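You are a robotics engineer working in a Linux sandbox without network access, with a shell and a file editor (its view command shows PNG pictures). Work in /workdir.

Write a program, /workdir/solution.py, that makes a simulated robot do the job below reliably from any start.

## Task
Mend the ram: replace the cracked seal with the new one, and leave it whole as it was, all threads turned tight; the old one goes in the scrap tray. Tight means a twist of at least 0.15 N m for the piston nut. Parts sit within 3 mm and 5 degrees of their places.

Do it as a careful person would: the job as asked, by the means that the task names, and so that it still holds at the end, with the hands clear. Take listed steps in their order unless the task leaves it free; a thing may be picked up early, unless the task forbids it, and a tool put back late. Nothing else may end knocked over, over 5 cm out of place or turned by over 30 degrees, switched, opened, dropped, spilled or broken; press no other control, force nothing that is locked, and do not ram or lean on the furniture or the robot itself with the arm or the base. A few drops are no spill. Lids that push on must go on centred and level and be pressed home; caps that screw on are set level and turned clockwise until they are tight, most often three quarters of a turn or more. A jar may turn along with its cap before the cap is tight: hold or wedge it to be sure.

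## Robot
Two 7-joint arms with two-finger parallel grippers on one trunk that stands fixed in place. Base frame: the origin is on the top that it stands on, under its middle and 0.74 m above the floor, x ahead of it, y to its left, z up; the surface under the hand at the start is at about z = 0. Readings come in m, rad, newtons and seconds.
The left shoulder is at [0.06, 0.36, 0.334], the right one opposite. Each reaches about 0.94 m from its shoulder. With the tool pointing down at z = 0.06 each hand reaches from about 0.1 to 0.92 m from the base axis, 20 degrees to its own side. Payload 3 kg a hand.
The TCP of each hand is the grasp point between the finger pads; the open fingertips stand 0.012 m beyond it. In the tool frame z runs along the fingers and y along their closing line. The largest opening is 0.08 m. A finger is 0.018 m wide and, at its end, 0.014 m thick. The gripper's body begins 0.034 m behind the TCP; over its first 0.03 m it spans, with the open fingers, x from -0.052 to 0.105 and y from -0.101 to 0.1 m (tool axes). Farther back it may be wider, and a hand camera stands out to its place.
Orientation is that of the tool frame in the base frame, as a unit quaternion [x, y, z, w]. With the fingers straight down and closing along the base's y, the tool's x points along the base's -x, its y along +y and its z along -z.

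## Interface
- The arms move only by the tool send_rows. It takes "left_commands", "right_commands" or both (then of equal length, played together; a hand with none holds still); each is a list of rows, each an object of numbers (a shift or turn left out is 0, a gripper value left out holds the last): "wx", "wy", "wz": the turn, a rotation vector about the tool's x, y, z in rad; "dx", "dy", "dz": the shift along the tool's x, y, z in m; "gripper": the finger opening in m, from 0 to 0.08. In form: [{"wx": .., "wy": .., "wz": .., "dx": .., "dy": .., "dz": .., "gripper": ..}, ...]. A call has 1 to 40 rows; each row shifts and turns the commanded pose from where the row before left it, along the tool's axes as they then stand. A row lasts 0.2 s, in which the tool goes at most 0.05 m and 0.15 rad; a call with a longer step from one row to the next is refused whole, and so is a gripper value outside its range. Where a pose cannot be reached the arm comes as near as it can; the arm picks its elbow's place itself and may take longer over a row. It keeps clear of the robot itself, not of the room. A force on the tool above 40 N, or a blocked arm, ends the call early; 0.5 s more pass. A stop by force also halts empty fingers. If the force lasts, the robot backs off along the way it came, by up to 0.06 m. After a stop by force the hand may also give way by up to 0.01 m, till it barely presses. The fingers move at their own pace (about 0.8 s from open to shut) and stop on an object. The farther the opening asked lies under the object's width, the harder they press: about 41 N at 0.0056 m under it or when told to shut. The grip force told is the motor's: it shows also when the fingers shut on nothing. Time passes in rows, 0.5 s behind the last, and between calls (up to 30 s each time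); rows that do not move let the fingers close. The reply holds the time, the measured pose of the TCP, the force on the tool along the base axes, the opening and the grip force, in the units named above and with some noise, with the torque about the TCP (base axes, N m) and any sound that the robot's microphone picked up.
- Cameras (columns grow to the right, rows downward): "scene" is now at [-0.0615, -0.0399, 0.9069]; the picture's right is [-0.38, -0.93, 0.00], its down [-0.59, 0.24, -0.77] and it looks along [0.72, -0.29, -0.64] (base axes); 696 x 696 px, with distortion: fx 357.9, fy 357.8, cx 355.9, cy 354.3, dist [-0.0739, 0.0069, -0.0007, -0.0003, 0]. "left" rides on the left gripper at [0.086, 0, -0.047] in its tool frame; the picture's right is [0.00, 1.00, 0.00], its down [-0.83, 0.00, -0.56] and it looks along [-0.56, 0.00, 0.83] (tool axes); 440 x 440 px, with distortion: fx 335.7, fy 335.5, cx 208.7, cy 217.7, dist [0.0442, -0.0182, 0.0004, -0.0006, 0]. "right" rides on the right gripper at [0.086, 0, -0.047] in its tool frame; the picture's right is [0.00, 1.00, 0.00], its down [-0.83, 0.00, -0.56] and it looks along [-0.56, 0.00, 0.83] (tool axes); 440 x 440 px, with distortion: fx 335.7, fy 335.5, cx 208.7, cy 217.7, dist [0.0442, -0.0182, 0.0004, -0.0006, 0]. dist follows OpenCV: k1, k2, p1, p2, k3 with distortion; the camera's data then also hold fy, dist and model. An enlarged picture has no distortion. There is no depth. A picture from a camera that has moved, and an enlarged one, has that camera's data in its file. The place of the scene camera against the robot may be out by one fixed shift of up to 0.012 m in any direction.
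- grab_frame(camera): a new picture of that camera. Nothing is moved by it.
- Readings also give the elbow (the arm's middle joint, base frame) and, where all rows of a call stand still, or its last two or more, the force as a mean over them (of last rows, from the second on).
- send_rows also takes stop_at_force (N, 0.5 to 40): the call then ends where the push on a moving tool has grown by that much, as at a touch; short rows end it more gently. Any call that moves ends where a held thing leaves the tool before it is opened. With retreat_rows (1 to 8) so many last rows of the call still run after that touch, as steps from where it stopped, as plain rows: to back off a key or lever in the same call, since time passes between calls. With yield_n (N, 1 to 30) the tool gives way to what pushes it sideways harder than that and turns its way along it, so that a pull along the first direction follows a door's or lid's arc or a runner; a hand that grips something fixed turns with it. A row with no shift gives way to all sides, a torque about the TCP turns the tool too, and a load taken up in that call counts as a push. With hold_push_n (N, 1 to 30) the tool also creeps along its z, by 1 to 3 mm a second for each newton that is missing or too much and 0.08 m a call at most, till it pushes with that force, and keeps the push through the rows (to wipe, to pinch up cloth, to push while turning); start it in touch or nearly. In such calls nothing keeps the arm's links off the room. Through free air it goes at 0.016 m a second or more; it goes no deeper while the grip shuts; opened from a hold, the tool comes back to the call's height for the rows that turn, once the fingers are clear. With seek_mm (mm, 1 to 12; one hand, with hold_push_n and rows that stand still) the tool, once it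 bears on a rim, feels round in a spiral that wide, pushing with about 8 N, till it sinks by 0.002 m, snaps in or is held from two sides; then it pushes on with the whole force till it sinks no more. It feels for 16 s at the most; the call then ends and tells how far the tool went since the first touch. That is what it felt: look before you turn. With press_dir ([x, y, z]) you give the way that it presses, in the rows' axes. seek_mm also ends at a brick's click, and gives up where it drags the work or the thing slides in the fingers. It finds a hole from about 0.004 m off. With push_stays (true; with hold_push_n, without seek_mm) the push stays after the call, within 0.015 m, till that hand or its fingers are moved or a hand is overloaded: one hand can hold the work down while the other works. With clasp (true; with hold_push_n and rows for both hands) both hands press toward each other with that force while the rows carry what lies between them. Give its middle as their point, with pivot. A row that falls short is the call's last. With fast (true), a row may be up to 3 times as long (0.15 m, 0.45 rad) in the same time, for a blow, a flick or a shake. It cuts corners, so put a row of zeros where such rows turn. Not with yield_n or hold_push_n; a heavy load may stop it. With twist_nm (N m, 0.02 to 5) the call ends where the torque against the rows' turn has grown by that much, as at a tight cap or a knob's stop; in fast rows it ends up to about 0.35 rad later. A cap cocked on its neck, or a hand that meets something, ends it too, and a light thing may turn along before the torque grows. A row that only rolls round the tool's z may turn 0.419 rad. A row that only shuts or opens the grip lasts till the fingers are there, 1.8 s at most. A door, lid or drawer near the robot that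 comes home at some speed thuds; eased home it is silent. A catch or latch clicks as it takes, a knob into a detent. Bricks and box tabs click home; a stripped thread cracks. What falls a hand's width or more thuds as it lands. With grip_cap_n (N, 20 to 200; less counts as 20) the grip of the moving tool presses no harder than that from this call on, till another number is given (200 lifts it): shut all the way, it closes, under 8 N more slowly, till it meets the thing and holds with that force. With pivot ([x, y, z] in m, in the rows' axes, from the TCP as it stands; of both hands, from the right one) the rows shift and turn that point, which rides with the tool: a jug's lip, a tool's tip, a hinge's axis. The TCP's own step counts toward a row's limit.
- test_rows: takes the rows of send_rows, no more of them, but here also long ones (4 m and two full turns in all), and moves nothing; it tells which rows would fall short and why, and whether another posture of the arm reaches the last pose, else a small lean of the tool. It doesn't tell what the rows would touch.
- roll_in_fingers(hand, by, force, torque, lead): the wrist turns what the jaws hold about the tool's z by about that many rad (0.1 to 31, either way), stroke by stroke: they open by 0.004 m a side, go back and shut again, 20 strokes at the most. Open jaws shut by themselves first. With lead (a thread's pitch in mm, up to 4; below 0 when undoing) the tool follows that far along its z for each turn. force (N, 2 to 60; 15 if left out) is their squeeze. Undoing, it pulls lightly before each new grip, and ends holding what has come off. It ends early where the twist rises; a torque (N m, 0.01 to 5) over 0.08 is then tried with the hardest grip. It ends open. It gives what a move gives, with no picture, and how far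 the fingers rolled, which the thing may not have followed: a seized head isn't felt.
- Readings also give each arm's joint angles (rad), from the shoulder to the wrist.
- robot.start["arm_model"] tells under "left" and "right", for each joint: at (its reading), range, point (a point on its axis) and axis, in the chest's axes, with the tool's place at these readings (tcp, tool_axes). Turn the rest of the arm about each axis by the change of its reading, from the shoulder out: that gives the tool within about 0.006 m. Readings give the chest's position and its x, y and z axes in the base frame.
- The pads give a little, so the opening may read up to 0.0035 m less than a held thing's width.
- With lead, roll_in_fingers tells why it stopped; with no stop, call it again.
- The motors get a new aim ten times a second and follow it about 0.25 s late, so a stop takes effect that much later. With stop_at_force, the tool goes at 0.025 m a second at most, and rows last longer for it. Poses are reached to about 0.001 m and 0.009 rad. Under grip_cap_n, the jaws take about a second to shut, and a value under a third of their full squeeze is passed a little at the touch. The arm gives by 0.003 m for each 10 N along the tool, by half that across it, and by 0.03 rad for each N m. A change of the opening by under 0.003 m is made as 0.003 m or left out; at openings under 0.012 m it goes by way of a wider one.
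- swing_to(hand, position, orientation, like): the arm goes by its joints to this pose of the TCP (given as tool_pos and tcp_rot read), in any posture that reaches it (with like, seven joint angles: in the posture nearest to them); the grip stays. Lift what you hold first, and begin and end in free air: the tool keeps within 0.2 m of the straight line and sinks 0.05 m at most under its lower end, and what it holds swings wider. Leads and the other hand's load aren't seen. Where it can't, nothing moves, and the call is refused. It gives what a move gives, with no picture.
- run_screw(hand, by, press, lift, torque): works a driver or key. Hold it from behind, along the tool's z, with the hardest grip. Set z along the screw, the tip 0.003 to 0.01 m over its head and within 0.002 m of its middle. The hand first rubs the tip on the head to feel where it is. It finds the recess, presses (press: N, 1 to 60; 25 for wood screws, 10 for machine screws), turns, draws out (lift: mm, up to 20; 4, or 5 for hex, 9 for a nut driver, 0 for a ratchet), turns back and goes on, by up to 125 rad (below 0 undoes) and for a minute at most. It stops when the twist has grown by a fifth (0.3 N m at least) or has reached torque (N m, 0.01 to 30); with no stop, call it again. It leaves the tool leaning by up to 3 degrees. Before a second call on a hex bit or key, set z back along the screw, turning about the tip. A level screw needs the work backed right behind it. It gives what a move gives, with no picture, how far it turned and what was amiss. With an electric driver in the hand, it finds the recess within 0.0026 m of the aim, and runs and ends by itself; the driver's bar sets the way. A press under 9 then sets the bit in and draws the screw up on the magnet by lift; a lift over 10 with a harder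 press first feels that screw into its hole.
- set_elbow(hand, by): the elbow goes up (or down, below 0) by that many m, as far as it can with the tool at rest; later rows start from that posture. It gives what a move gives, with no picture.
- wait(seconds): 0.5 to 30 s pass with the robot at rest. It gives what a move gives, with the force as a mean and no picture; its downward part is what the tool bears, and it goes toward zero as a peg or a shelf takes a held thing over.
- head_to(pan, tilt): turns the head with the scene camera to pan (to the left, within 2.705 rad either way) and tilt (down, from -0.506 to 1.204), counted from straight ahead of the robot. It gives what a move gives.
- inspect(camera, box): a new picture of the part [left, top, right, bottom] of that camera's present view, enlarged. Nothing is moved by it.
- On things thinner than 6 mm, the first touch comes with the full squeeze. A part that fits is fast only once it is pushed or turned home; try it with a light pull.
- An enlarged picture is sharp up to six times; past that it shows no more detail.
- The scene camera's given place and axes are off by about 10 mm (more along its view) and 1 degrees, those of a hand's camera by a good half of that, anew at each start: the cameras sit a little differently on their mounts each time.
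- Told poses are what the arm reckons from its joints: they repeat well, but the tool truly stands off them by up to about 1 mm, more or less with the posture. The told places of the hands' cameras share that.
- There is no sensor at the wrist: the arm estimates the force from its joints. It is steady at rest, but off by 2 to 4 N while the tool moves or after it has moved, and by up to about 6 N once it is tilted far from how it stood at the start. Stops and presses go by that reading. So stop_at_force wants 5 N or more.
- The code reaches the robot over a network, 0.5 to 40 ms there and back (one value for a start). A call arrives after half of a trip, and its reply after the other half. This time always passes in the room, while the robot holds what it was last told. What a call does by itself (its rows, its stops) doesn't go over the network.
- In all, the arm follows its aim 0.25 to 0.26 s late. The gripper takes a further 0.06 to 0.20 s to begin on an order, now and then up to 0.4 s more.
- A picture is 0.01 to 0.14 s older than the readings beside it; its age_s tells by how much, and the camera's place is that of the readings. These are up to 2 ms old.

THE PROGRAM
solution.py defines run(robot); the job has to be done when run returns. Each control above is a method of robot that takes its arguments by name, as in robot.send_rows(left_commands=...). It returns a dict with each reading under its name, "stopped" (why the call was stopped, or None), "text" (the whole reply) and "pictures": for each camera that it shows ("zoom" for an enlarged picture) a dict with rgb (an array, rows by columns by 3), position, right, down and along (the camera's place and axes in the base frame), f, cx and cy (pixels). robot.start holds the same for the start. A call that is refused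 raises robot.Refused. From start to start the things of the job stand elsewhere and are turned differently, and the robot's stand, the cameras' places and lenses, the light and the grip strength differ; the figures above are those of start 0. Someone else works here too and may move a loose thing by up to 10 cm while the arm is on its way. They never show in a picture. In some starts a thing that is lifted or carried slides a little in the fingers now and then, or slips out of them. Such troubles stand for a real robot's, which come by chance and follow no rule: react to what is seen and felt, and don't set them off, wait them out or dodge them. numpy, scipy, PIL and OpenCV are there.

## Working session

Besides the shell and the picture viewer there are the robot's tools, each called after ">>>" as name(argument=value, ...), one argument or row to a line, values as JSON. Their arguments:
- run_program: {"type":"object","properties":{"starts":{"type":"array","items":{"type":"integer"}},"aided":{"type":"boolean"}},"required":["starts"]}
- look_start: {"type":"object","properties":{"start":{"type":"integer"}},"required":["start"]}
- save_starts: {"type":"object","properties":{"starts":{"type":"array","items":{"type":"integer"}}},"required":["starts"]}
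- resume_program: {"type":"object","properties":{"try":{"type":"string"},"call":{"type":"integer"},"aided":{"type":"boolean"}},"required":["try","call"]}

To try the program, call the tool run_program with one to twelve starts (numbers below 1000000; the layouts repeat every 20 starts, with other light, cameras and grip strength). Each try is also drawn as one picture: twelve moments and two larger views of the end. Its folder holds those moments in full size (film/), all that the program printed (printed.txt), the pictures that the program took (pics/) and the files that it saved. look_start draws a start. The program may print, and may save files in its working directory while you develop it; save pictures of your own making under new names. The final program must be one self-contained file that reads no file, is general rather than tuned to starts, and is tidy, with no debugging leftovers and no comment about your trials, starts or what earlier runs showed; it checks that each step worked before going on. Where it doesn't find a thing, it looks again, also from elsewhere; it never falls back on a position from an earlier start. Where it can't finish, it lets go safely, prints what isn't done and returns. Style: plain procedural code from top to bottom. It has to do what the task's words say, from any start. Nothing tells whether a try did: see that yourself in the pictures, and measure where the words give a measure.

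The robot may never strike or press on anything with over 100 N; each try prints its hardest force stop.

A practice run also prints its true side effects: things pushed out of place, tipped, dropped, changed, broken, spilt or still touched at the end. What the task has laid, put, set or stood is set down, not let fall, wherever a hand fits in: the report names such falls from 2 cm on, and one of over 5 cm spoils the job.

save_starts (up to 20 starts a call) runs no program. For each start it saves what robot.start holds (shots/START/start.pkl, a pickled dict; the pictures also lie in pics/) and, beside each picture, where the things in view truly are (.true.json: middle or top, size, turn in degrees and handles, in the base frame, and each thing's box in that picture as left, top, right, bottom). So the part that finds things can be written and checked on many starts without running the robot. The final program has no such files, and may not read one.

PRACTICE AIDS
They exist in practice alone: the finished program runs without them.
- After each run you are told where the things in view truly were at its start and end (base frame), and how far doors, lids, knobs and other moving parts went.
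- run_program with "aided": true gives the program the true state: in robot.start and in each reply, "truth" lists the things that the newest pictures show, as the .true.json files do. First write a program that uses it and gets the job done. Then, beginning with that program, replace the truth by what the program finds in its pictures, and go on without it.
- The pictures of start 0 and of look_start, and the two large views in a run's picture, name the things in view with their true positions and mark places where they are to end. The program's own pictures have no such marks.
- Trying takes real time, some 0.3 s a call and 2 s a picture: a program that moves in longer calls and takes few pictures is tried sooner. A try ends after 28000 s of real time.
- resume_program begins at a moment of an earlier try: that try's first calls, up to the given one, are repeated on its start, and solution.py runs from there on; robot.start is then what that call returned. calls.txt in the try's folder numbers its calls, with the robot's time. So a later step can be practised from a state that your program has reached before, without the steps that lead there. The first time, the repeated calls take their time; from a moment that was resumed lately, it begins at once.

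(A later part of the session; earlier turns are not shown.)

```bash
cd /workdir && wc -l dev/src/* && cat dev/src/10_head.py dev/src/20_arm.py
```

```text
  238 dev/src/10_head.py
  137 dev/src/20_arm.py
  248 dev/src/30_move.py
  274 dev/src/40_see.py
  401 dev/src/50_find.py
  251 dev/src/60_handle.py
  416 dev/src/70_job.py
 1965 total
"""Mend the ram: strip the piston, swap its cracked seal for the new one and build it up again.

The scene camera gives the lie of the bench, the hand cameras (calibrated on the ram) the exact
places. Every move is checked against a model of the arms and of what stands on the bench.
Lengths are in metres, angles in radians; a pose is a pair (position, axes as columns).
"""
import itertools

import cv2
import numpy as np
from scipy.sparse.csgraph import dijkstra
from scipy.spatial.transform import Rotation

UP = np.array([0.0, 0.0, 1.0])
LEVEL = np.eye(3)
FLIP = np.diag([1.0, -1.0, -1.0])
ORIGIN = (np.zeros(3), LEVEL)
OTHER = {'right': 'left', 'left': 'right'}

# The parts: height of the underside when in place, own height, outer and bore radius, how far
# above the underside the fingers end, and the colour.
PARTS = {
    'piston nut': dict(seat=0.1505, height=0.014, outer=0.0125, bore=0.0063, bite=0.003, colour='steel'),
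    'thick washer': dict(seat=0.1455, height=0.005, outer=0.016, bore=0.0075, bite=0.0008, colour='steel'),
    'cushion sleeve': dict(seat=0.1255, height=0.020, outer=0.013, bore=0.0075, bite=0.004, colour='brown'),
    'buffer ring': dict(seat=0.1165, height=0.009, outer=0.019, bore=0.0075, bite=0.002, colour='red'),
    'piston plate': dict(seat=0.1065, height=0.010, outer=0.0245, bore=0.0075, bite=0.002, colour='steel'),
    'guide ring': dict(seat=0.098, height=0.008, outer=0.025, bore=0.0186, bite=0.002, colour='dark'),
    'backing ring': dict(seat=0.092, height=0.006, outer=0.0255, bore=0.0186, bite=0.0017, colour='white'),
    'cracked seal': dict(seat=0.082, height=0.010, outer=0.0255, bore=0.0186, bite=0.0025, colour='tan'),
    'new seal': dict(seat=0.082, height=0.010, outer=0.0257, bore=0.0186, bite=0.002, colour='azure'),
}
NUT, OLD_SEAL, NEW_SEAL = 'piston nut', 'cracked seal', 'new seal'
RINGS = ['thick washer', 'cushion sleeve', 'buffer ring', 'piston plate', 'guide ring', 'backing ring']
ROD_TOP, HUB_TOP, HUB_RADIUS = 0.169, 0.1065, 0.018
NUT_FLATS, PITCH, THREAD_TURNS = 0.019, 0.00175, 6.05
BOLTS = list(itertools.product((-0.063, 0.063), (-0.043, 0.043)))
MAST = [((-0.035, -0.035, 0), (0.035, 0.035, 0.085)), ((-0.11, -0.028, 0.08), (0.075, 0.028, 0.107)),
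        ((-0.12, -0.022, 0.1), (0.018, 0.022, 0.4)), ((-0.2, -0.03, 0.4), (-0.015, 0.03, 0.8))]
SHEET_LEAN, SHEET_HEIGHT, TRAY_FLOOR = np.radians(26), 0.297, 0.004

# Leaning this far, the palm passes the rod and the hand still stays off the bench.
LEAN = np.radians(48)
REST = np.array([0.0, -0.6, -1.2, 2.0, -0.5, 1.5, 0.3])
LEG = np.array([0.6, 0.6, 0.8, 0.6, 1.1, 0.9, 2.0])  # how far each joint goes in one swing

# The right arm, stretched upright, as balls (link, x, y, z from the shoulder, radius).
# The left arm is its mirror image.
ARM_BALLS = np.array([
    (0, -0.02, 0, -0.27, 0.1), (0, 0, 0, -0.19, 0.07), (1, 0, 0, -0.11, 0.065), (1, 0, -0.07, 0, 0.06),
    (2, 0, 0.07, 0, 0.06), (2, 0, 0, 0.12, 0.065), (3, 0, 0, 0.22, 0.06), (3, 0.08, 0.055, 0.316, 0.058),
    (4, 0.08, -0.055, 0.316, 0.058), (4, 0, 0, 0.41, 0.06), (5, 0, 0.01, 0.48, 0.06), (5, 0, 0.07, 0.55, 0.04),
    (5, 0, 0.085, 0.62, 0.04), (5, 0, 0.075, 0.7, 0.055), (6, 0, 0, 0.7, 0.055), (6, -0.088, 0, 0.665, 0.05),
    (6, -0.088, 0, 0.72, 0.05), (7, -0.088, 0, 0.78, 0.048), (7, -0.088, 0, 0.845, 0.045),
    (7, -0.088, 0.07, 0.835, 0.045), (7, -0.088, -0.07, 0.835, 0.045), (7, 0.002, 0, 0.848, 0.025),
    (7, -0.088, 0.04, 0.9, 0.022), (7, -0.088, -0.04, 0.9, 0.022)])
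BALL_LINK = ARM_BALLS[:, 0].astype(int)
BALL_RADIUS = ARM_BALLS[:, 4]
GIVE = 0.0003  # how far the arm gives for each newton
ROOMY = 0.03   # more room than this is no better
SWING_ROOM = 0.02
EDGE = 0.06    # change of log colour per pixel that makes an edge

STATE = {}     # the robot, its last readings, and how the job stands
ARMS = {}      # for each hand: the arm's model, what it holds, where it finds the ram
MOUNT = {}     # for each camera: its shift and turn on its mount
WOOD = {}      # for each camera: the colour of the bench
FIXED = {}     # poses of the ram, the leaflet, the tray, the block and the tube
LYING = {}     # poses of the loose parts on the bench


class Unfinished(Exception):
    """The job cannot be carried on."""


# ---------------------------------------------------------------- geometry

def turned(vector):
    return Rotation.from_rotvec(vector).as_matrix()


def turn_of(matrix):
    return Rotation.from_matrix(matrix).as_rotvec()


def unit(vector):
    return vector / np.maximum(np.linalg.norm(vector, axis=-1, keepdims=True), 1e-12)


def wrapped(angle, period=2 * np.pi):
    return (angle + period / 2) % period - period / 2


def heading(angle):
    return np.stack([np.cos(angle), np.sin(angle), 0 * angle], -1)


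def bearing(vector):
    return np.arctan2(vector[..., 1], vector[..., 0])


def circle_of(count):
    return np.arange(count) * 2 * np.pi / count


def pointing(azimuth, lean):
    """Tool axes with the fingers leaning from straight down toward an azimuth, camera in front."""
    ahead = heading(azimuth)
    x = ahead * np.cos(lean) + UP * np.sin(lean)
    z = ahead * np.sin(lean) - UP * np.cos(lean)
    return np.stack([x, np.cross(z, x), z], -1)


def facing(axis):
    """Axes whose z is the given one, turned as little as can be from level."""
    across = np.cross(UP, axis)
    size = np.linalg.norm(across, axis=-1, keepdims=True)
    return turned(unit(across + [1e-9, 0, 0]) * np.arctan2(size, axis[..., 2:]))


def tilt_of(axes):
    return float(np.arccos(np.clip(axes[2, 2], -1, 1)))


def solid(pose, low, high, margin, radius=0.0, wall=None):
    """A box in a pose's axes; a radius rounds it outward in x and y, a wall makes it hollow."""
    low, high = np.array(low, float), np.array(high, float)
    return dict(middle=pose[0] + pose[1] @ (low + high) / 2, axes=pose[1], half=(high - low) / 2,
                margin=margin, radius=radius, wall=wall)


def round_solid(pose, low, high, radius, margin, wall=None):
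    return solid(pose, (0, 0, low), (0, 0, high), margin, radius, wall)


def distance(points, thing):
    """Signed distance of points from a solid."""
    x, y, z = np.moveaxis(np.abs((points - thing['middle']) @ thing['axes']) - thing['half'], -1, 0)
    flat = np.hypot(np.maximum(x, 0), np.maximum(y, 0)) + np.minimum(np.maximum(x, y), 0) - thing['radius']
    if thing['wall']:
        flat = np.maximum(flat, -flat - thing['wall'])
    return np.hypot(np.maximum(flat, 0), np.maximum(z, 0)) + np.minimum(np.maximum(flat, z), 0)


def room_for(points, radii, solids):
    """For each set of balls, the least room to the solids beyond their margins."""
    room = np.full(len(points), ROOMY)
    if not len(points):
        return room
    middle = points.mean(1)
    reach = (np.linalg.norm(points - middle[:, None], axis=2) + radii).max()
    for thing in solids:
        near = distance(middle, thing) < reach + ROOMY + thing['margin']
        if near.any():
            room[near] = np.minimum(room[near], (distance(points[near], thing) - radii).min(1) - thing['margin'])
    return room


def skin_of(boxes, spacing):
    """Points on the faces of boxes."""
    points = []
    for box in boxes:
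        grid = np.array(list(itertools.product(*[np.linspace(-1, 1, int(2 * half / spacing) + 2) for half in box['half']])))
        points.append(box['middle'] + (grid[(np.abs(grid) == 1).any(1)] * box['half']) @ box['axes'].T)
    return np.vstack(points)


def hand_boxes(pose):
    """The gripper's body with its camera, for a pose of the tool."""
    camera = (pose[0] + pose[1] @ (0.086, 0, -0.047), pose[1] @ turned((0, -0.594, 0)))
    boxes = [((-0.02, -0.102, -0.06), (0.02, 0.102, -0.034)), ((-0.03, -0.102, -0.1), (0.03, 0.102, -0.06)),
             ((-0.052, -0.016, -0.08), (-0.03, 0.016, -0.0455)), ((0.03, -0.006, -0.1), (0.085, 0.006, -0.066)),
             ((-0.042, -0.042, -0.155), (0.042, 0.042, -0.1)), ((-0.022, -0.09, -0.135), (0.022, 0.09, -0.1))]
    return [solid(pose, low, high, 0.0) for low, high in boxes] + [solid(camera, (-0.013, -0.013, -0.025), (0.013, 0.013, 0.001), 0.0)]


def finger_boxes(pose, opening):
    boxes = []
    for side, (width, thickness, back, front) in itertools.product(
            (1, -1), ((0.009, 0.014, -0.009, 0.012), (0.01, 0.02, -0.02, -0.009), (0.0105, 0.027, -0.036, -0.02))):
        near, far = sorted((side * opening / 2, side * (opening / 2 + thickness)))
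        boxes.append(solid(pose, (-width, near, back), (width, far, front), 0.0))
    return boxes


HAND_SKIN = skin_of(hand_boxes(ORIGIN), 0.013)
BENCH = solid(ORIGIN, (-2, -2, -1), (2, 2, 0), 0.0)


# ---------------------------------------------------------------- what stands on the bench

def part_solids(name, pose, margin=0.002):
    """A part's pose is that of its middle."""
    top, outer, bore = PARTS[name]['height'] / 2, PARTS[name]['outer'], PARTS[name]['bore']
    steps = [(top, NUT_FLATS / 2), (0.002 - top, outer)] if name == NUT else [(top, outer)]
    return [round_solid(pose, -top, height, radius, margin, radius - bore) for height, radius in steps]


def seated(name, ram):
    return ram[0] + UP * (PARTS[name]['seat'] + PARTS[name]['height'] / 2), ram[1]


def stack_solids(ram):
    """The rod with all that is on it."""
    return ([round_solid(ram, 0.03, ROD_TOP, 0.005, 0.006), round_solid(ram, 0.06, 0.082, 0.025, 0.004),
             round_solid(ram, 0.06, HUB_TOP, HUB_RADIUS, 0.004)]
            + [thing for name in STATE['on rod'] for thing in part_solids(name, seated(name, ram), 0.004)])


def sheet_of(leaflet):
    return leaflet[0], leaflet[1] @ turned((-SHEET_LEAN, 0, 0))


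def solids_of(name, pose):
    """What stands fast on the bench, as solids."""
    if name == 'ram':
        return ([solid(pose, (-0.075, -0.055, 0), (0.075, 0.055, 0.012), 0.002),
                 solid(pose, (-0.04, -0.026, 0), (0.04, 0.026, 0.038), 0.003),
                 solid(pose, (-0.033, -0.033, 0), (0.033, 0.033, 0.031), 0.002)]
                + [round_solid((pose[0] + pose[1] @ (*bolt, 0), LEVEL), 0, 0.02, 0.006, 0.002) for bolt in BOLTS])
    if name == 'leaflet':
        return [solid(sheet_of(pose), (-0.21, 0, 0), (0.21, 0.06, SHEET_HEIGHT), 0.012),
                solid(pose, (-0.21, 0.13, 0), (0.21, 0.195, 0.2), 0.012)]
    if name == 'tray':
        return [solid(pose, (-0.07, -0.055, 0), (0.07, 0.055, 0.032), 0.003, wall=0.003)]
    if name == 'block':
        return [solid(pose, (-0.04, -0.04, 0), (0.04, 0.04, 0.01), 0.0015), round_solid(pose, 0, 0.016, 0.015, 0.0015)]
    return [solid(pose, (-0.125, -0.04, 0), (0.125, 0.04, 0.09), 0.015)]


def bench_solids(without=()):
    """All that a hand has to keep clear of, the head's mast included, but for the things named."""
    solids = [round_solid(ORIGIN, 0, 0.055, 0.05, 0.005)] + [solid(ORIGIN, low, high, 0.007) for low, high in MAST if 'mast' not in without]
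    for name, pose in FIXED.items():
        solids += solids_of(name, pose) * (name not in without)
    if 'ram' in FIXED and 'stack' not in without:
        solids += stack_solids(FIXED['ram'])
    return solids + [thing for name, pose in LYING.items() if name not in without for thing in part_solids(name, pose)]

# ---------------------------------------------------------------- the arms

def load_arm(hand, start):
    model, chest = start['arm_model'][hand], np.array(start['chest position'])
    low, high = np.array(model['range']).T
    arm = ARMS[hand] = dict(
        at=np.array(model['at']), low=low, high=high, point=np.array(model['point']) + chest,
        axis=unit(np.array(model['axis'])), tcp=np.array(model['tcp']) + chest,
        tool=turned(turn_of(np.array(model['tool_axes']).T)), ram=None, holds=None, gripped=0.0)
    arm['shoulder'] = arm['point'][0]
    turns, shifts = links(hand, np.zeros((1, 7)))
    upright = arm['shoulder'] + ARM_BALLS[:, 1:4] * (1, 1 if hand == 'right' else -1, 1)
    arm['balls'] = np.einsum('kji,kj->ki', turns[0, BALL_LINK], upright - shifts[0, BALL_LINK])


def links(hand, joints):
    """How each link is turned and shifted from where the arm's model has it."""
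    arm = ARMS[hand]
    own = turned(((joints - arm['at'])[..., None] * arm['axis']).reshape(-1, 3)).reshape(-1, 7, 3, 3)
    slide = arm['point'] - np.einsum('nkij,kj->nki', own, arm['point'])
    turns, shifts = np.tile(LEVEL, (len(joints), 8, 1, 1)), np.zeros((len(joints), 8, 3))
    for k in range(7):
        shifts[:, k + 1] = shifts[:, k] + (turns[:, k] @ slide[:, k, :, None])[..., 0]
        turns[:, k + 1] = turns[:, k] @ own[:, k]
    return turns, shifts


def tool_at(hand, joints):
    turns, shifts = links(hand, np.atleast_2d(joints))
    return turns[:, 7] @ ARMS[hand]['tcp'] + shifts[:, 7], turns[:, 7] @ ARMS[hand]['tool']


def balls_at(hand, joints):
    turns, shifts = links(hand, np.atleast_2d(joints))
    return np.einsum('nkij,kj->nki', turns[:, BALL_LINK], ARMS[hand]['balls']) + shifts[:, BALL_LINK]


def strain(hand, joints):
    """How awkward postures are (near the joints' ends, twisted, or with a straight wrist), and its slope."""
    arm = ARMS[hand]
    above, below = np.exp((arm['low'] - joints) / 0.15), np.exp((joints - arm['high']) / 0.15)
    cost, slope = 3 * (above + below).sum(1), 20 * (below - above)
    straight = np.exp(-(joints[:, 5] / 0.25) ** 2)
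    slope[:, 2] += 0.6 * joints[:, 2]
    slope[:, 5] -= 32 * joints[:, 5] * straight
    return cost + 0.3 * joints[:, 2] ** 2 + straight, slope


def solve_joints(hand, places, axes, joints, steps, ease=0.15):
    """Joint angles for tool poses, from given ones on, and whether they get there."""
    arm = ARMS[hand]
    joints = np.array(joints, float)
    low, high = np.minimum(arm['low'] + 0.03, joints), np.maximum(arm['high'] - 0.03, joints)
    stuck = np.zeros(joints.shape, bool)
    for step in range(steps + 1):
        turns, shifts = links(hand, joints)
        tcp = turns[:, 7] @ arm['tcp'] + shifts[:, 7]
        miss = np.hstack([places - tcp, 0.3 * turn_of(axes @ (turns[:, 7] @ arm['tool']).transpose(0, 2, 1))])
        if step == steps:
            return joints, np.linalg.norm(miss, axis=1) < 0.002
        about = np.einsum('nkij,kj->nki', turns[:, :7], arm['axis'])
        through = np.einsum('nkij,kj->nki', turns[:, :7], arm['point']) + shifts[:, :7]
        effect = np.concatenate([np.cross(about, tcp[:, None] - through), 0.3 * about], 2) * ~stuck[..., None]
        relief = -ease * np.clip(strain(hand, joints)[1], -1, 1) * (step < 0.7 * steps)
        rest = miss - np.einsum('nki,nk->ni', effect, relief)
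        change = relief + (effect @ np.linalg.solve(effect.transpose(0, 2, 1) @ effect + 2e-4 * np.eye(6), rest[..., None]))[..., 0]
        joints += change * np.minimum(1, 0.5 / np.maximum(np.abs(change).max(1, keepdims=True), 1e-9))
        stuck = (joints < low) | (joints > high)
        joints = np.clip(joints, low, high)


def first_guesses(hand, places, axes):
    """Three postures for each pose to start from, with the last joint already rolled about right."""
    arm = ARMS[hand]
    swing = bearing(places - 0.2 * axes[:, :, 2] - arm['shoulder']) * arm['axis'][0, 2]
    guesses = []
    for twist, bend in ((0.0, 1.3), (2.0, 0.8), (-2.0, 0.8)):
        joints = np.column_stack([swing, np.tile((0.2, 0, 2.2, twist, bend, 0), (len(places), 1))])
        wanted = tool_at(hand, joints)[1].transpose(0, 2, 1) @ axes
        roll = np.arctan2(wanted[:, 1, 0] - wanted[:, 0, 1], wanted[:, 0, 0] + wanted[:, 1, 1]) * roll_sense(hand)
        middle = (arm['low'][6] + arm['high'][6]) / 2
        joints[:, 6] = middle + wrapped(roll - middle)
        guesses.append(np.clip(joints, arm['low'] + 0.03, arm['high'] - 0.03))
    return guesses


def roll_sense(hand):
    return np.sign(ARMS[hand]['axis'][6] @ ARMS[hand]['tool'][:, 2])


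def hand_room(places, axes, opening, solids, load=()):
    """Room round the hand and its load; none if it would go into the bench."""
    skin = np.vstack([HAND_SKIN, skin_of(finger_boxes(ORIGIN, opening), 0.007), *load])
    rooms = []
    for first in range(0, len(places), 500):
        points = places[first:first + 500, None] + skin @ axes[first:first + 500].transpose(0, 2, 1)
        above = (points[:, :len(HAND_SKIN), 2].min(1) > 0.003) & (points[:, :, 2].min(1) > -0.002)
        rooms.append(np.where(above, room_for(points, 0.0, solids), -1))
    return np.concatenate(rooms)


def gaps(balls, these, others, those):
    apart = np.linalg.norm(balls[:, these, None] - others[:, None, those], axis=3)
    return (apart - BALL_RADIUS[these, None] - BALL_RADIUS[those]).min((1, 2))


def arm_room(hand, joints, solids, other):
    """Room round the arm: to the bench and its things, to itself, and to the other arm's posture."""
    balls, others = balls_at(hand, joints), balls_at(OTHER[hand], other)
    arm = (BALL_LINK > 2) & (BALL_LINK < 7)
    return np.min([room_for(balls[:, arm], BALL_RADIUS[arm] + 0.008, solids),
                   (balls[:, arm, 2] - BALL_RADIUS[arm]).min(1) - 0.01,
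                   gaps(balls, BALL_LINK >= 6, balls, BALL_LINK <= 3) - 0.012,
                   gaps(balls, BALL_LINK < 7, others, BALL_LINK >= 0) - 0.015,
                   gaps(balls, BALL_LINK == 7, others, BALL_LINK < 7) - 0.015], 0)


def tightness(room):
    return np.where(room > 0, 2 * (1 - np.minimum(room, ROOMY) / ROOMY) ** 2, np.inf)


def postures(hand, places, axes, opening, solids, like=None):
    """The easiest posture for each tool pose, and its cost (infinite where there is none)."""
    cost = tightness(hand_room(places, axes, opening, solids))
    best, least = np.zeros((len(places), 7)), np.full(len(places), np.inf)
    free = np.flatnonzero(np.isfinite(cost) & (np.linalg.norm(places - ARMS[hand]['shoulder'], axis=1) < 0.97))
    if not len(free):
        return best, least
    guesses = first_guesses(hand, places[free], axes[free]) if like is None else [np.broadcast_to(like, best.shape)[free]]
    for guess in guesses:
        joints, there = solve_joints(hand, places[free], axes[free], guess, 40 if like is None else 20)
        total = np.where(there, cost[free] + strain(hand, joints)[0] + tightness(arm_room(hand, joints, solids, REST)), np.inf)
        better = total < least[free]
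        best[free[better]], least[free[better]] = joints[better], total[better]
    return best, least
```

```bash
cd /workdir && cat dev/src/30_move.py dev/src/40_see.py
```

```text
# ---------------------------------------------------------------- moving

def call(control, **arguments):
    reply = getattr(STATE['robot'], control)(**arguments)
    if 'left_tool_pos' in reply:
        STATE['readings'] = reply
    return reply


def pose_of(hand):
    readings = STATE['readings']
    return np.array(readings[hand + '_tool_pos']), Rotation.from_quat(readings[hand + '_tcp_rot']).as_matrix()


def joints_of(hand):
    return np.array(STATE['readings'][hand + '_joint angles'])


def opening_of(hand):
    return STATE['readings'][hand + '_opening']


def shifted(pose, vector):
    return pose[0] + vector, pose[1]


def line(start, end, step=0.035, long_way=False):
    """Poses from one (left out) to another; the turn about the vertical goes the short or the long way."""
    spin = wrapped(bearing(end[1][:, 1]) - bearing(start[1][:, 1]))
    spin -= 2 * np.pi * np.sign(spin) * long_way
    rest = turn_of(start[1].T @ turned(-UP * spin) @ end[1])
    count = int(np.ceil(max(np.linalg.norm(end[0] - start[0]) / step, (abs(spin) + np.linalg.norm(rest)) / 0.14, 1e-3)))
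    return [(start[0] + (end[0] - start[0]) * share, turned(UP * spin * share) @ start[1] @ turned(rest * share))
            for share in np.arange(1, count + 1) / count]


def rows_through(poses):
    return [dict(zip(('dx', 'dy', 'dz', 'wx', 'wy', 'wz'), map(float, [*(b[0] - a[0]) @ a[1], *turn_of(a[1].T @ b[1])])))
            for a, b in zip(poses, poses[1:])]


def send(hand, rows, **options):
    """Plays rows; tells whether they ran to their end."""
    for first in range(0, len(rows), 40):
        if call('send_rows', **{hand + '_commands': rows[first:first + 40]}, **options)['stopped']:
            return False
    return True


def within_reach(hand, poses):
    """The robot's own word on a path that begins where the hand is."""
    rows = rows_through(poses[:-1:len(poses) // 39 + 1] + poses[-1:])
    return 'fall short' not in call('test_rows', **{hand + '_commands': rows})['text']


def run_along(hand, poses):
    return send(hand, rows_through(poses)) and np.linalg.norm(pose_of(hand)[0] - poses[-1][0]) < 0.01


def move(hand, goal, step=0.03, **options):
    start = pose_of(hand)
    return send(hand, rows_through([start] + line(start, goal, step)) + [{}], **options)


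def lift(hand, height, step=0.03, **options):
    return move(hand, shifted(pose_of(hand), UP * height), step, **options)


def settle(hand, goal, within=0.0003):
    """Takes out what the arm falls short of a pose."""
    for _ in range(4):
        place, axes = pose_of(hand)
        if np.linalg.norm(goal[0] - place) < within and np.linalg.norm(turn_of(axes.T @ goal[1])) < 0.012:
            break
        move(hand, goal, 0.01)


def unwind(hand, joints):
    """Rolls the wrist back to where it stands in a posture."""
    roll = (joints[6] - joints_of(hand)[6]) * roll_sense(hand)
    count = int(abs(roll) / 0.3) + 1
    send(hand, [{'wz': float(roll / count)}] * count)


def open_to(hand, opening):
    send(hand, [{'gripper': float(min(opening, 0.08))}])
    ARMS[hand]['holds'] = None


def load_of(hand):
    """Points round the part that the hand holds, in tool axes."""
    if not ARMS[hand]['holds']:
        return []
    name, (place, axes) = ARMS[hand]['holds']
    rim = PARTS[name]['outer'] * heading(circle_of(16))
    return [place + (rim * size + UP * side * PARTS[name]['height'] / 2) @ axes.T for side in (1, -1) for size in (1, 0.5)]


def surroundings(hand, without=()):
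    other = pose_of(OTHER[hand])
    return bench_solids(without) + hand_boxes(other) + finger_boxes(other, opening_of(OTHER[hand]))


def follow(hand, joints, poses, solids, room=0.0):
    """The posture at the end of a path, or None where the arm can't follow it freely."""
    places, axes = map(np.array, zip(*poses))
    rooms = hand_room(places, axes, opening_of(hand), solids, load_of(hand))
    if rooms.min() < min(room, rooms[0] - 0.001, max(rooms[-1] - 0.001, 0)):
        return None
    track = [joints]
    for k in range(1, len(poses)):
        following, there = solve_joints(hand, places[k:k + 1], axes[k:k + 1], [track[-1]], 4, 0.02)
        if not there[0] or np.abs(following[0] - track[-1]).max() > 0.7:
            return None
        track.append(following[0])
    rooms = arm_room(hand, np.array(track), solids, joints_of(OTHER[hand]))
    return track[-1] if rooms.min() > min(-0.005, rooms[0] - 0.002) else None


def glide(hand, goal, joints):
    """Goes up, across and down to a pose, as low as there is room; tells whether it got there."""
    start, solids = pose_of(hand), surroundings(hand)
    floor = max(start[0][2], goal[0][2])
    for long_way, height in itertools.product((False, True), [0.0, floor] + [z for z in (0.08, 0.13, 0.21, 0.26, 0.33, 0.4) if z > floor]):
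        over = [shifted(pose, UP * max(height - pose[0][2], 0)) for pose in (start, goal)]
        path = [start] + line(start, over[0]) + [over[0]] + line(over[0], over[1], long_way=long_way) + [over[1]] + line(over[1], goal)
        end = follow(hand, joints_of(hand), path, solids, 0.012)
        if end is not None and np.abs(end - joints).max() < 1.5 and within_reach(hand, path):
            return run_along(hand, path)
    return False


def room_in(hand, joints, solids):
    """Room round the arm, the hand and its load in some postures."""
    return np.minimum(hand_room(*tool_at(hand, joints), opening_of(hand), solids, load_of(hand)),
                      arm_room(hand, joints, solids, joints_of(OTHER[hand])) + 0.015)


def way_up(hand, pose, joints, solids):
    """A path straight up from a pose till there is room to swing, and the posture at its end."""
    path, top = [pose], joints
    for height in (0.03, 0.06, 0.1, 0.15):
        longer = [pose] + line(pose, shifted(pose, UP * height))
        end = follow(hand, joints, longer, solids) if room_in(hand, top[None], solids)[0] < ROOMY else None
        if end is None:
            break
        path, top = longer, end
    return path, top


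def passable(hand, start, end, solids):
    """Whether the joints can go straight from one posture to another; near a tight end less room will do."""
    for step in (0.25, 0.03):
        joints = np.linspace(start, end, int(np.abs(end - start).max() / step) + 3)
        rooms, places = room_in(hand, joints, solids), tool_at(hand, joints)[0]
        needs = [rooms[k] - 0.002 + 0.1 * np.linalg.norm(places - places[k], axis=1) for k in (0, -1)]
        if (rooms < np.minimum(SWING_ROOM, np.minimum(*needs))).any():
            return False
    return True


def waypoints(hand, start, end, solids):
    """Free postures above and beside the straight way of the joints."""
    random = STATE['random']
    joints = start + np.clip(random.uniform(-0.4, 1.4, (160, 1)), 0, 1) * (end - start)
    places, axes = tool_at(hand, joints)
    offsets = random.uniform(0.2, 1, (160, 1)) * (random.normal(0, 0.13, (160, 3)) + UP * 0.3)
    joints = solve_joints(hand, places + offsets, turned(random.normal(0, 0.15, (160, 3))) @ axes, joints, 10)[0]
    return joints[room_in(hand, joints, solids) > SWING_ROOM + 0.004]


def route(hand, start, end, solids):
    """Postures by way of which the joints get freely from one posture to another; none if there is no way."""
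    if passable(hand, start, end, solids):
        return [end]
    nodes = np.vstack([start, end, waypoints(hand, start, end, solids)])
    places, cleared = tool_at(hand, nodes)[0], set()
    costs = 0.1 + np.linalg.norm(places[:, None] - places, axis=2) + 0.15 * np.linalg.norm(nodes[:, None] - nodes, axis=2)
    for _ in range(300):
        following = dijkstra(costs, indices=1, return_predecessors=True)[1]
        if following[0] < 0:
            break
        path = [0]
        while path[-1] != 1:
            path.append(following[path[-1]])
        for one, other in zip(path, path[1:]):
            if (one, other) not in cleared and not passable(hand, nodes[one], nodes[other], solids):
                costs[one, other] = costs[other, one] = np.inf
                break
            cleared.add((one, other))
        else:
            return list(nodes[path[1:]])
    return []


def swing_through(hand, stations):
    """Goes by the joints through some postures, in legs so short that the arm takes them straight."""
    for end in stations:
        start = joints_of(hand)
        for joints in np.linspace(start, end, int(np.max(np.abs(end - start) / LEG)) + 2)[1:]:
            place, axes = (value[0] for value in tool_at(hand, joints))
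            try:
                if call('swing_to', hand=hand, position=place.tolist(), like=joints.tolist(),
                        orientation=Rotation.from_matrix(axes).as_quat().tolist())['stopped']:
                    return False
            except STATE['robot'].Refused:
                return False
    return bool(stations)


def swing(hand, goal, joints):
    """Goes up, over by the joints and down to a pose; tells whether it got there."""
    load, solids = ARMS[hand]['holds'], surroundings(hand) + [BENCH]
    coming, top = way_up(hand, goal, joints, solids)
    for _ in range(2):
        leaving, _ = way_up(hand, pose_of(hand), joints_of(hand), solids)
        if len(leaving) > 1 and not has_lost(hand, load) and within_reach(hand, leaving):
            run_along(hand, leaving)
        if not has_lost(hand, load) and swing_through(hand, route(hand, joints_of(hand), top, solids)):
            path = [pose_of(hand), *coming[::-1]]
            return len(coming) == 1 or (within_reach(hand, path) and run_along(hand, path))
    return False


def travel(hand, goal, joints):
    """Takes the hand to a pose, in about the given posture; tells whether it got there."""
    load = ARMS[hand]['holds']
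    return glide(hand, goal, joints) or (not has_lost(hand, load) and swing(hand, goal, joints))


def rest(hand):
    """Takes the arm off to its side, out of the work and out of the head's view."""
    for _ in range(4):
        if np.abs(joints_of(hand) - REST).max() < 0.1 or swing(hand, tuple(value[0] for value in tool_at(hand, REST)), REST):
            return
        lift(hand, 0.05, stop_at_force=10)
    raise Unfinished(f'the {hand} arm finds no way to its side')


def still_holds(hand):
    if STATE['readings'][hand + '_grasp_force'] < 8 or opening_of(hand) < max(0.003, ARMS[hand]['gripped'] - 0.005):
        ARMS[hand]['holds'] = None
    return ARMS[hand]['holds'] is not None


def has_lost(hand, load):
    return load is not None and not still_holds(hand)

# ---------------------------------------------------------------- pictures

def picture(camera, box=None):
    """A new picture as log colours, with its camera and what of the hand is in the way."""
    reply = call('grab_frame', camera=camera) if box is None else call('inspect', camera=camera, box=box)
    return view_of(camera, next(iter(reply['pictures'].values())))


def view_of(camera, shot):
    colours = np.log(cv2.GaussianBlur(np.asarray(shot['rgb'], np.float32), (0, 0), 0.8) + 12)
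    screens = [] if camera == 'scene' else finger_boxes(pose_of(camera), opening_of(camera) - 0.003)
    return dict(camera=camera, colours=colours, focal=np.array([shot['f'], shot.get('fy', shot['f'])]),
                centre=np.array([shot['cx'], shot['cy']]), lens=np.array(shot.get('dist', [0.0] * 5)),
                place=np.array(shot['position']), screens=screens, fields={},
                axes=turned(turn_of(np.column_stack([shot['right'], shot['down'], shot['along']]))))


def eye_of(view):
    """The camera's pose, corrected for how it sits on its mount."""
    mount = MOUNT[view['camera']]
    return view['place'] + view['axes'] @ mount[:3], view['axes'] @ turned(mount[3:])


def project(view, points):
    place, axes = eye_of(view)
    local = (points - place) @ axes
    depth = np.maximum(local[..., 2], 0.01)
    x, y = np.clip(local[..., 0] / depth, -1.6, 1.6), np.clip(local[..., 1] / depth, -1.6, 1.6)
    k1, k2, p1, p2, _ = view['lens']
    square = x * x + y * y
    swell = 1 + square * (k1 + k2 * square)
    return np.stack([x * swell + 2 * p1 * x * y + p2 * (square + 2 * x * x),
                     y * swell + 2 * p2 * x * y + p1 * (square + 2 * y * y)], -1) * view['focal'] + view['centre']


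def in_frame(view, pixels):
    return ((pixels > 3) & (pixels < len(view['colours']) - 4)).all(-1)


def sample(image, pixels):
    """Values of an image at pixels (two axes of them); zero outside."""
    return cv2.remap(image, np.ascontiguousarray(pixels, np.float32), None, cv2.INTER_LINEAR)


def pixels_per_metre(view, place):
    eye = eye_of(view)
    return view['focal'][0] / max((place - eye[0]) @ eye[1][:, 2], 0.05)


def close_up(place, radius, view):
    """An enlarged picture from the head of what lies round a place in a full one."""
    size = len(view['colours'])
    half = np.clip(radius * pixels_per_metre(view, place), size / 12, size / 2)
    middle = np.clip(project(view, place), half, size - half)
    return picture('scene', [int(value) for value in (*(middle - half), *(middle + half))])


def in_sight(eye, points, solids):
    """Which points have nothing between them and a camera's place."""
    length = np.linalg.norm(eye - points, axis=-1)
    way, free = (eye - points) / length[:, None], np.ones(len(points), bool)
    for thing in solids:
        size = np.linalg.norm(thing['half'] + [thing['radius'], thing['radius'], 0])
        nearest = ((thing['middle'] - points) * way).sum(1)
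        near = free & (np.linalg.norm(points + way * nearest[:, None] - thing['middle'], axis=1) < size)
        if near.any():
            steps = np.clip(nearest[near, None] + np.linspace(-size, size, 60), 0.001, length[near, None])
            free[near] = (distance(points[near, None] + steps[..., None] * way[near, None], thing) > -0.0004).all(1)
    return free


def tones(view, colours):
    """Redness, blueness and lightness of log colours, counted from those of the bench's wood."""
    red, green, blue = np.moveaxis(colours - WOOD[view['camera']], -1, 0)
    return red - green, blue - green, green


def has_colour(view, colour):
    """A picture that is 1 where the view has a colour."""
    if colour not in view['fields']:
        red, blue, light = tones(view, cv2.GaussianBlur(view['colours'], (0, 0), 0.8))
        grey = (red < -0.1) & (red > -0.4) & (blue > 0.15) & (blue < 0.5)
        view['fields'][colour] = {
            'wood': (np.abs(red - 0.02) < 0.12) & (blue > -0.2) & (blue < 0.15) & (np.abs(light + 0.1) < 0.6),
            'blue': blue - red > 0.8, 'azure': (blue - red > 0.8) * np.where(blue + light > 0.5, 1, 0.4),
            'red': (red > 0.28) & (blue > 0.08),
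            'orange': (red > 0.3) & (blue < 0.0), 'brown': (red > -0.1) & (red < 0.3) & (blue < -0.08),
            'tan': (np.abs(red - 0.02) < 0.07) & (blue < -0.04) & (blue > -0.2) & (light > -0.6),
            'steel': grey, 'dark': (red < -0.1) & (blue > 0.15) & (light < -0.25), 'white': grey & (light > -0.15)}[colour].astype(np.float32)
    return view['fields'][colour]


def learn_wood(view, middle):
    spots = grid_round(middle, 0.3, 0.01)
    pixels = project(view, spots)
    colours = sample(view['colours'], pixels[None])[0][in_frame(view, pixels)]
    warmth = colours[:, 0] - colours[:, 2]
    low, high = np.percentile(warmth, (50, 90))
    WOOD[view['camera']] = np.median(colours[(warmth >= low) & (warmth <= high)], 0)


def grid_round(middle, radius, step):
    ticks = np.arange(-round(radius / step), round(radius / step) + 1) * step
    spots = np.stack(np.broadcast_arrays(ticks[:, None], ticks[None], 0.0), -1).reshape(-1, 3)
    return middle + spots[np.linalg.norm(spots, axis=1) <= radius + 1e-9]


# ---------------------------------------------------------------- outlines, and laying them on pictures

def rim(radius, height, count, middle=(0, 0)):
    """An outline is an array of points, each with the edge's direction."""
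    angles = circle_of(count)
    return np.stack([radius * heading(angles) + (*middle, height), heading(angles + np.pi / 2)], 1)


def polygon(corners, count):
    corners = np.array(corners, float)
    sides = np.roll(corners, -1, 0) - corners
    points = corners[:, None] + sides[:, None] * np.linspace(0.12, 0.88, count)[:, None]
    return np.stack([points, np.broadcast_to(unit(sides)[:, None], points.shape)], 2).reshape(-1, 2, 3)


def oblong(x, y, height, count, middle=(0, 0)):
    return polygon(np.array([(x, y, 0), (-x, y, 0), (-x, -y, 0), (x, -y, 0)]) + (*middle, height), count)


def hexagon(height, count):
    return polygon(NUT_FLATS / np.sqrt(3) * heading(circle_of(6) + np.pi / 6) + UP * height, count)


def placed(outline, pose):
    return outline @ pose[1].T + [pose[0], (0, 0, 0)]


def outline_in(view, outline, pose):
    """An outline may be a function of where the camera stands, in the thing's own axes."""
    return outline((view['place'] - pose[0]) @ pose[1]) if callable(outline) else outline


def edge_field(view, blur):
    """How clearly, and which way, edges run at each pixel (as a doubled angle)."""
    if blur not in view['fields']:
        down, across = np.gradient(view['colours'], axis=(0, 1))
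        xx, yy, xy = (across * across).sum(2), (down * down).sum(2), (across * down).sum(2)
        field = np.dstack([yy - xx, -2 * xy]) / (xx + yy + EDGE ** 2)[..., None]
        view['fields'][blur] = cv2.GaussianBlur(field, (0, 0), blur)
    return view['fields'][blur]


def edge_scores(view, outline, places, axes, slack):
    """For one turn and many places: how well an outline lies on edges, give or take some slack."""
    field = edge_field(view, round(max(0.6, 0.5 * slack * pixels_per_metre(view, places.mean(0))), 1))
    points, along = np.moveaxis(outline_in(view, outline, (places.mean(0), axes)) @ axes.T, 1, 0)
    scores = []
    for first in range(0, len(places), 4000):
        spots = places[first:first + 4000, None] + points
        pixels = project(view, spots)
        x, y = np.moveaxis(unit(project(view, spots + 1e-3 * along) - pixels), -1, 0)
        found = sample(field, pixels)
        scores.append((found[..., 0] * (x * x - y * y) + found[..., 1] * 2 * x * y).mean(1))
    return np.concatenate(scores)


def colour_shares(view, colour, points, places):
    """For many places: the share of some points round each that show a colour; a few may be out of the frame."""
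    shares = [[]]
    for first in range(0, len(places), 4000):
        pixels = project(view, places[first:first + 4000, None] + points)
        inside = in_frame(view, pixels)
        shares.append((sample(has_colour(view, colour), pixels) * inside).mean(1) / np.maximum(inside.mean(1), 0.65))
    return np.concatenate(shares)


def on_near_face(view, points, place, axes):
    """Points of a thing's top, turned with it; of its underside where that faces the camera."""
    return points * (1, 1, np.copysign(1, (view['place'] - place) @ axes[:, 2])) @ axes.T


def colour_scores(view, patches, places, axes):
    """A patch is a colour, points of a thing that show it, and the share of them that has to."""
    return np.mean([colour_shares(view, colour, on_near_face(view, points, places[0], axes), places) for colour, points, _ in patches], 0)


def best_poses(views, outline, patches, choices, slack, count, apart):
    """The few poses, some way apart, that lay an outline and its colours best. A choice is (places, axes)."""
    ranked = []
    for places, axes in choices:
        for colour, points, share in patches:
            if len(places):
                places = places[colour_shares(views[0], colour, on_near_face(views[0], points, places[0], axes), places) > share]
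        if len(places):
            scores = sum(edge_scores(view, outline, places, axes, slack) + 0.5 * colour_scores(view, patches, places, axes) for view in views)
            ranked += [(scores[k], (places[k], axes)) for k in np.argsort(-scores)[:20]]
    poses = []
    for _, pose in sorted(ranked, key=lambda entry: -entry[0]):
        if len(poses) < count and all(np.linalg.norm(pose[0] - other[0]) + 0.025 * np.linalg.norm(pose[1][:, 2] - other[1][:, 2]) > apart
                                      for other in poses):
            poses.append(pose)
    return poses


def match_edges(view, outline, reach):
    """For each point of an outline: the nearest clear edge across it, its normal and its strength."""
    pixels = project(view, outline[:, 0])
    along = unit(project(view, outline[:, 0] + 1e-4 * outline[:, 1]) - pixels)
    normals = along[:, ::-1] * (1, -1)
    steps = np.arange(-reach - 1, reach + 1.01, 0.5)
    across = np.clip(pixels[:, None] + steps[:, None] * normals[:, None], 0, len(view['colours']) - 1)
    profile = sample(view['colours'], across)
    slope = np.linalg.norm(profile[:, 2:] - profile[:, :-2], axis=2)
    sideways = np.linalg.norm(sample(view['colours'], across + along[:, None] / 2) - sample(view['colours'], across - along[:, None] / 2), axis=2)
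    peak = (slope[:, 1:-1] >= np.maximum(slope[:, :-2], slope[:, 2:])) & (slope[:, 1:-1] > 1.7 * sideways[:, 2:-2])
    index = np.argmax(peak * np.sqrt(np.minimum(slope[:, 1:-1], 6 * EDGE)) * np.exp(-(steps[2:-2] / reach) ** 2), 1)
    each = np.arange(len(index))
    before, strength, after = (slope[each, index + k] for k in range(3))
    offset = steps[index + 2] + np.clip(0.25 * (before - after) / np.minimum(before - 2 * strength + after, -1e-6), -0.5, 0.5)
    return pixels + offset[:, None] * normals, normals, strength * peak[each, index]


def fit(views, outline, body, pose, spread, slack, solids=(), frame=LEVEL):
    """Lays an outline on the edges of some views, and tells the pose, the share of the outline in
    sight that found an edge, and the share in sight.

    body(pose) gives the solids of the thing itself; spread is how far the pose may be off (shift
    and turn, in the axes of frame); slack is how far away edges are sought at first. Of several
    views each may see the thing a little aside.
    """
    spread = np.r_[spread, np.full(3 * len(views), 0.0007 * (len(views) > 1))]
    free, change = np.flatnonzero(spread), np.zeros(len(spread))
    outlines = [outline_in(view, outline, pose) for view in views]

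    def pose_with(change, k=None):
        aside = 0 if k is None else change[6 + 3 * k:9 + 3 * k]
        return pose[0] + frame @ change[:3] + aside, turned(frame @ change[3:6]) @ pose[1]

    def misses(change):
        return np.concatenate([((project(views[k], placed(outlines[k][seen], pose_with(change, k))[:, 0]) - targets) * normals).sum(1)
                               for k, seen, targets, normals, _, _ in matches])

    for share in (1, 0.7, 0.45, 0.25, 0, 0):
        matches = []
        for k, view in enumerate(views):
            edges = placed(outlines[k], pose_with(change, k))
            seen = in_frame(view, project(view, edges[:, 0]))
            seen[seen] = in_sight(eye_of(view)[0], edges[seen, 0], [*body(pose_with(change, k)), *solids, *view['screens']])
            if seen.any():
                reach = max(2.0, round(max(share * slack, 0.0007) * pixels_per_metre(view, pose[0])))
                matches.append((k, seen, *match_edges(view, edges[seen], reach), np.full(seen.sum(), reach)))
        if not matches:
            return pose, 0.0, 0.0
        strength, reach = (np.concatenate([match[k] for match in matches]) for k in (4, 5))
        for _ in range(3):
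            miss = misses(change)
            effect = np.column_stack([(misses(change + 1e-5 * np.eye(len(change))[k]) - miss) / 1e-5 for k in free])
            weight = np.minimum(strength / (2 * EDGE), 1) ** 2 / (1 + (3.5 * miss / reach) ** 2) / reach ** 2
            change[free] -= np.linalg.solve(effect.T @ (effect * weight[:, None]) + np.diag(spread[free] ** -2),
                                            effect.T @ (weight * miss) + change[free] / spread[free] ** 2)
    found = (np.abs(misses(change)) < 0.5 * reach) & (strength > 0.8 * EDGE)
    return pose_with(change), found.mean(), len(found) / sum(map(len, outlines))


def best_of(results):
    return max(results, key=lambda result: result[0])


def match(views, looks, body, choices, slack, spread, solids, frame=LEVEL):
    """Finds a thing among some choices of pose; tells how well it matches (from 0 to 1) and its pose."""
    outline, patches = looks[:2]
    results = [(0.0, None)]
    for start in best_poses(views, outline, patches, choices, slack, 2 + 2 * len(views), 1.5 * slack):
        pose, found, seen = fit(views, outline, body, start, spread, 1.3 * slack, solids, frame)
        results.append((min(1, 3 * seen) * (found + colour_scores(views[0], patches, pose[0][None], pose[1])[0]) / 2, pose))
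    return best_of(results)
```

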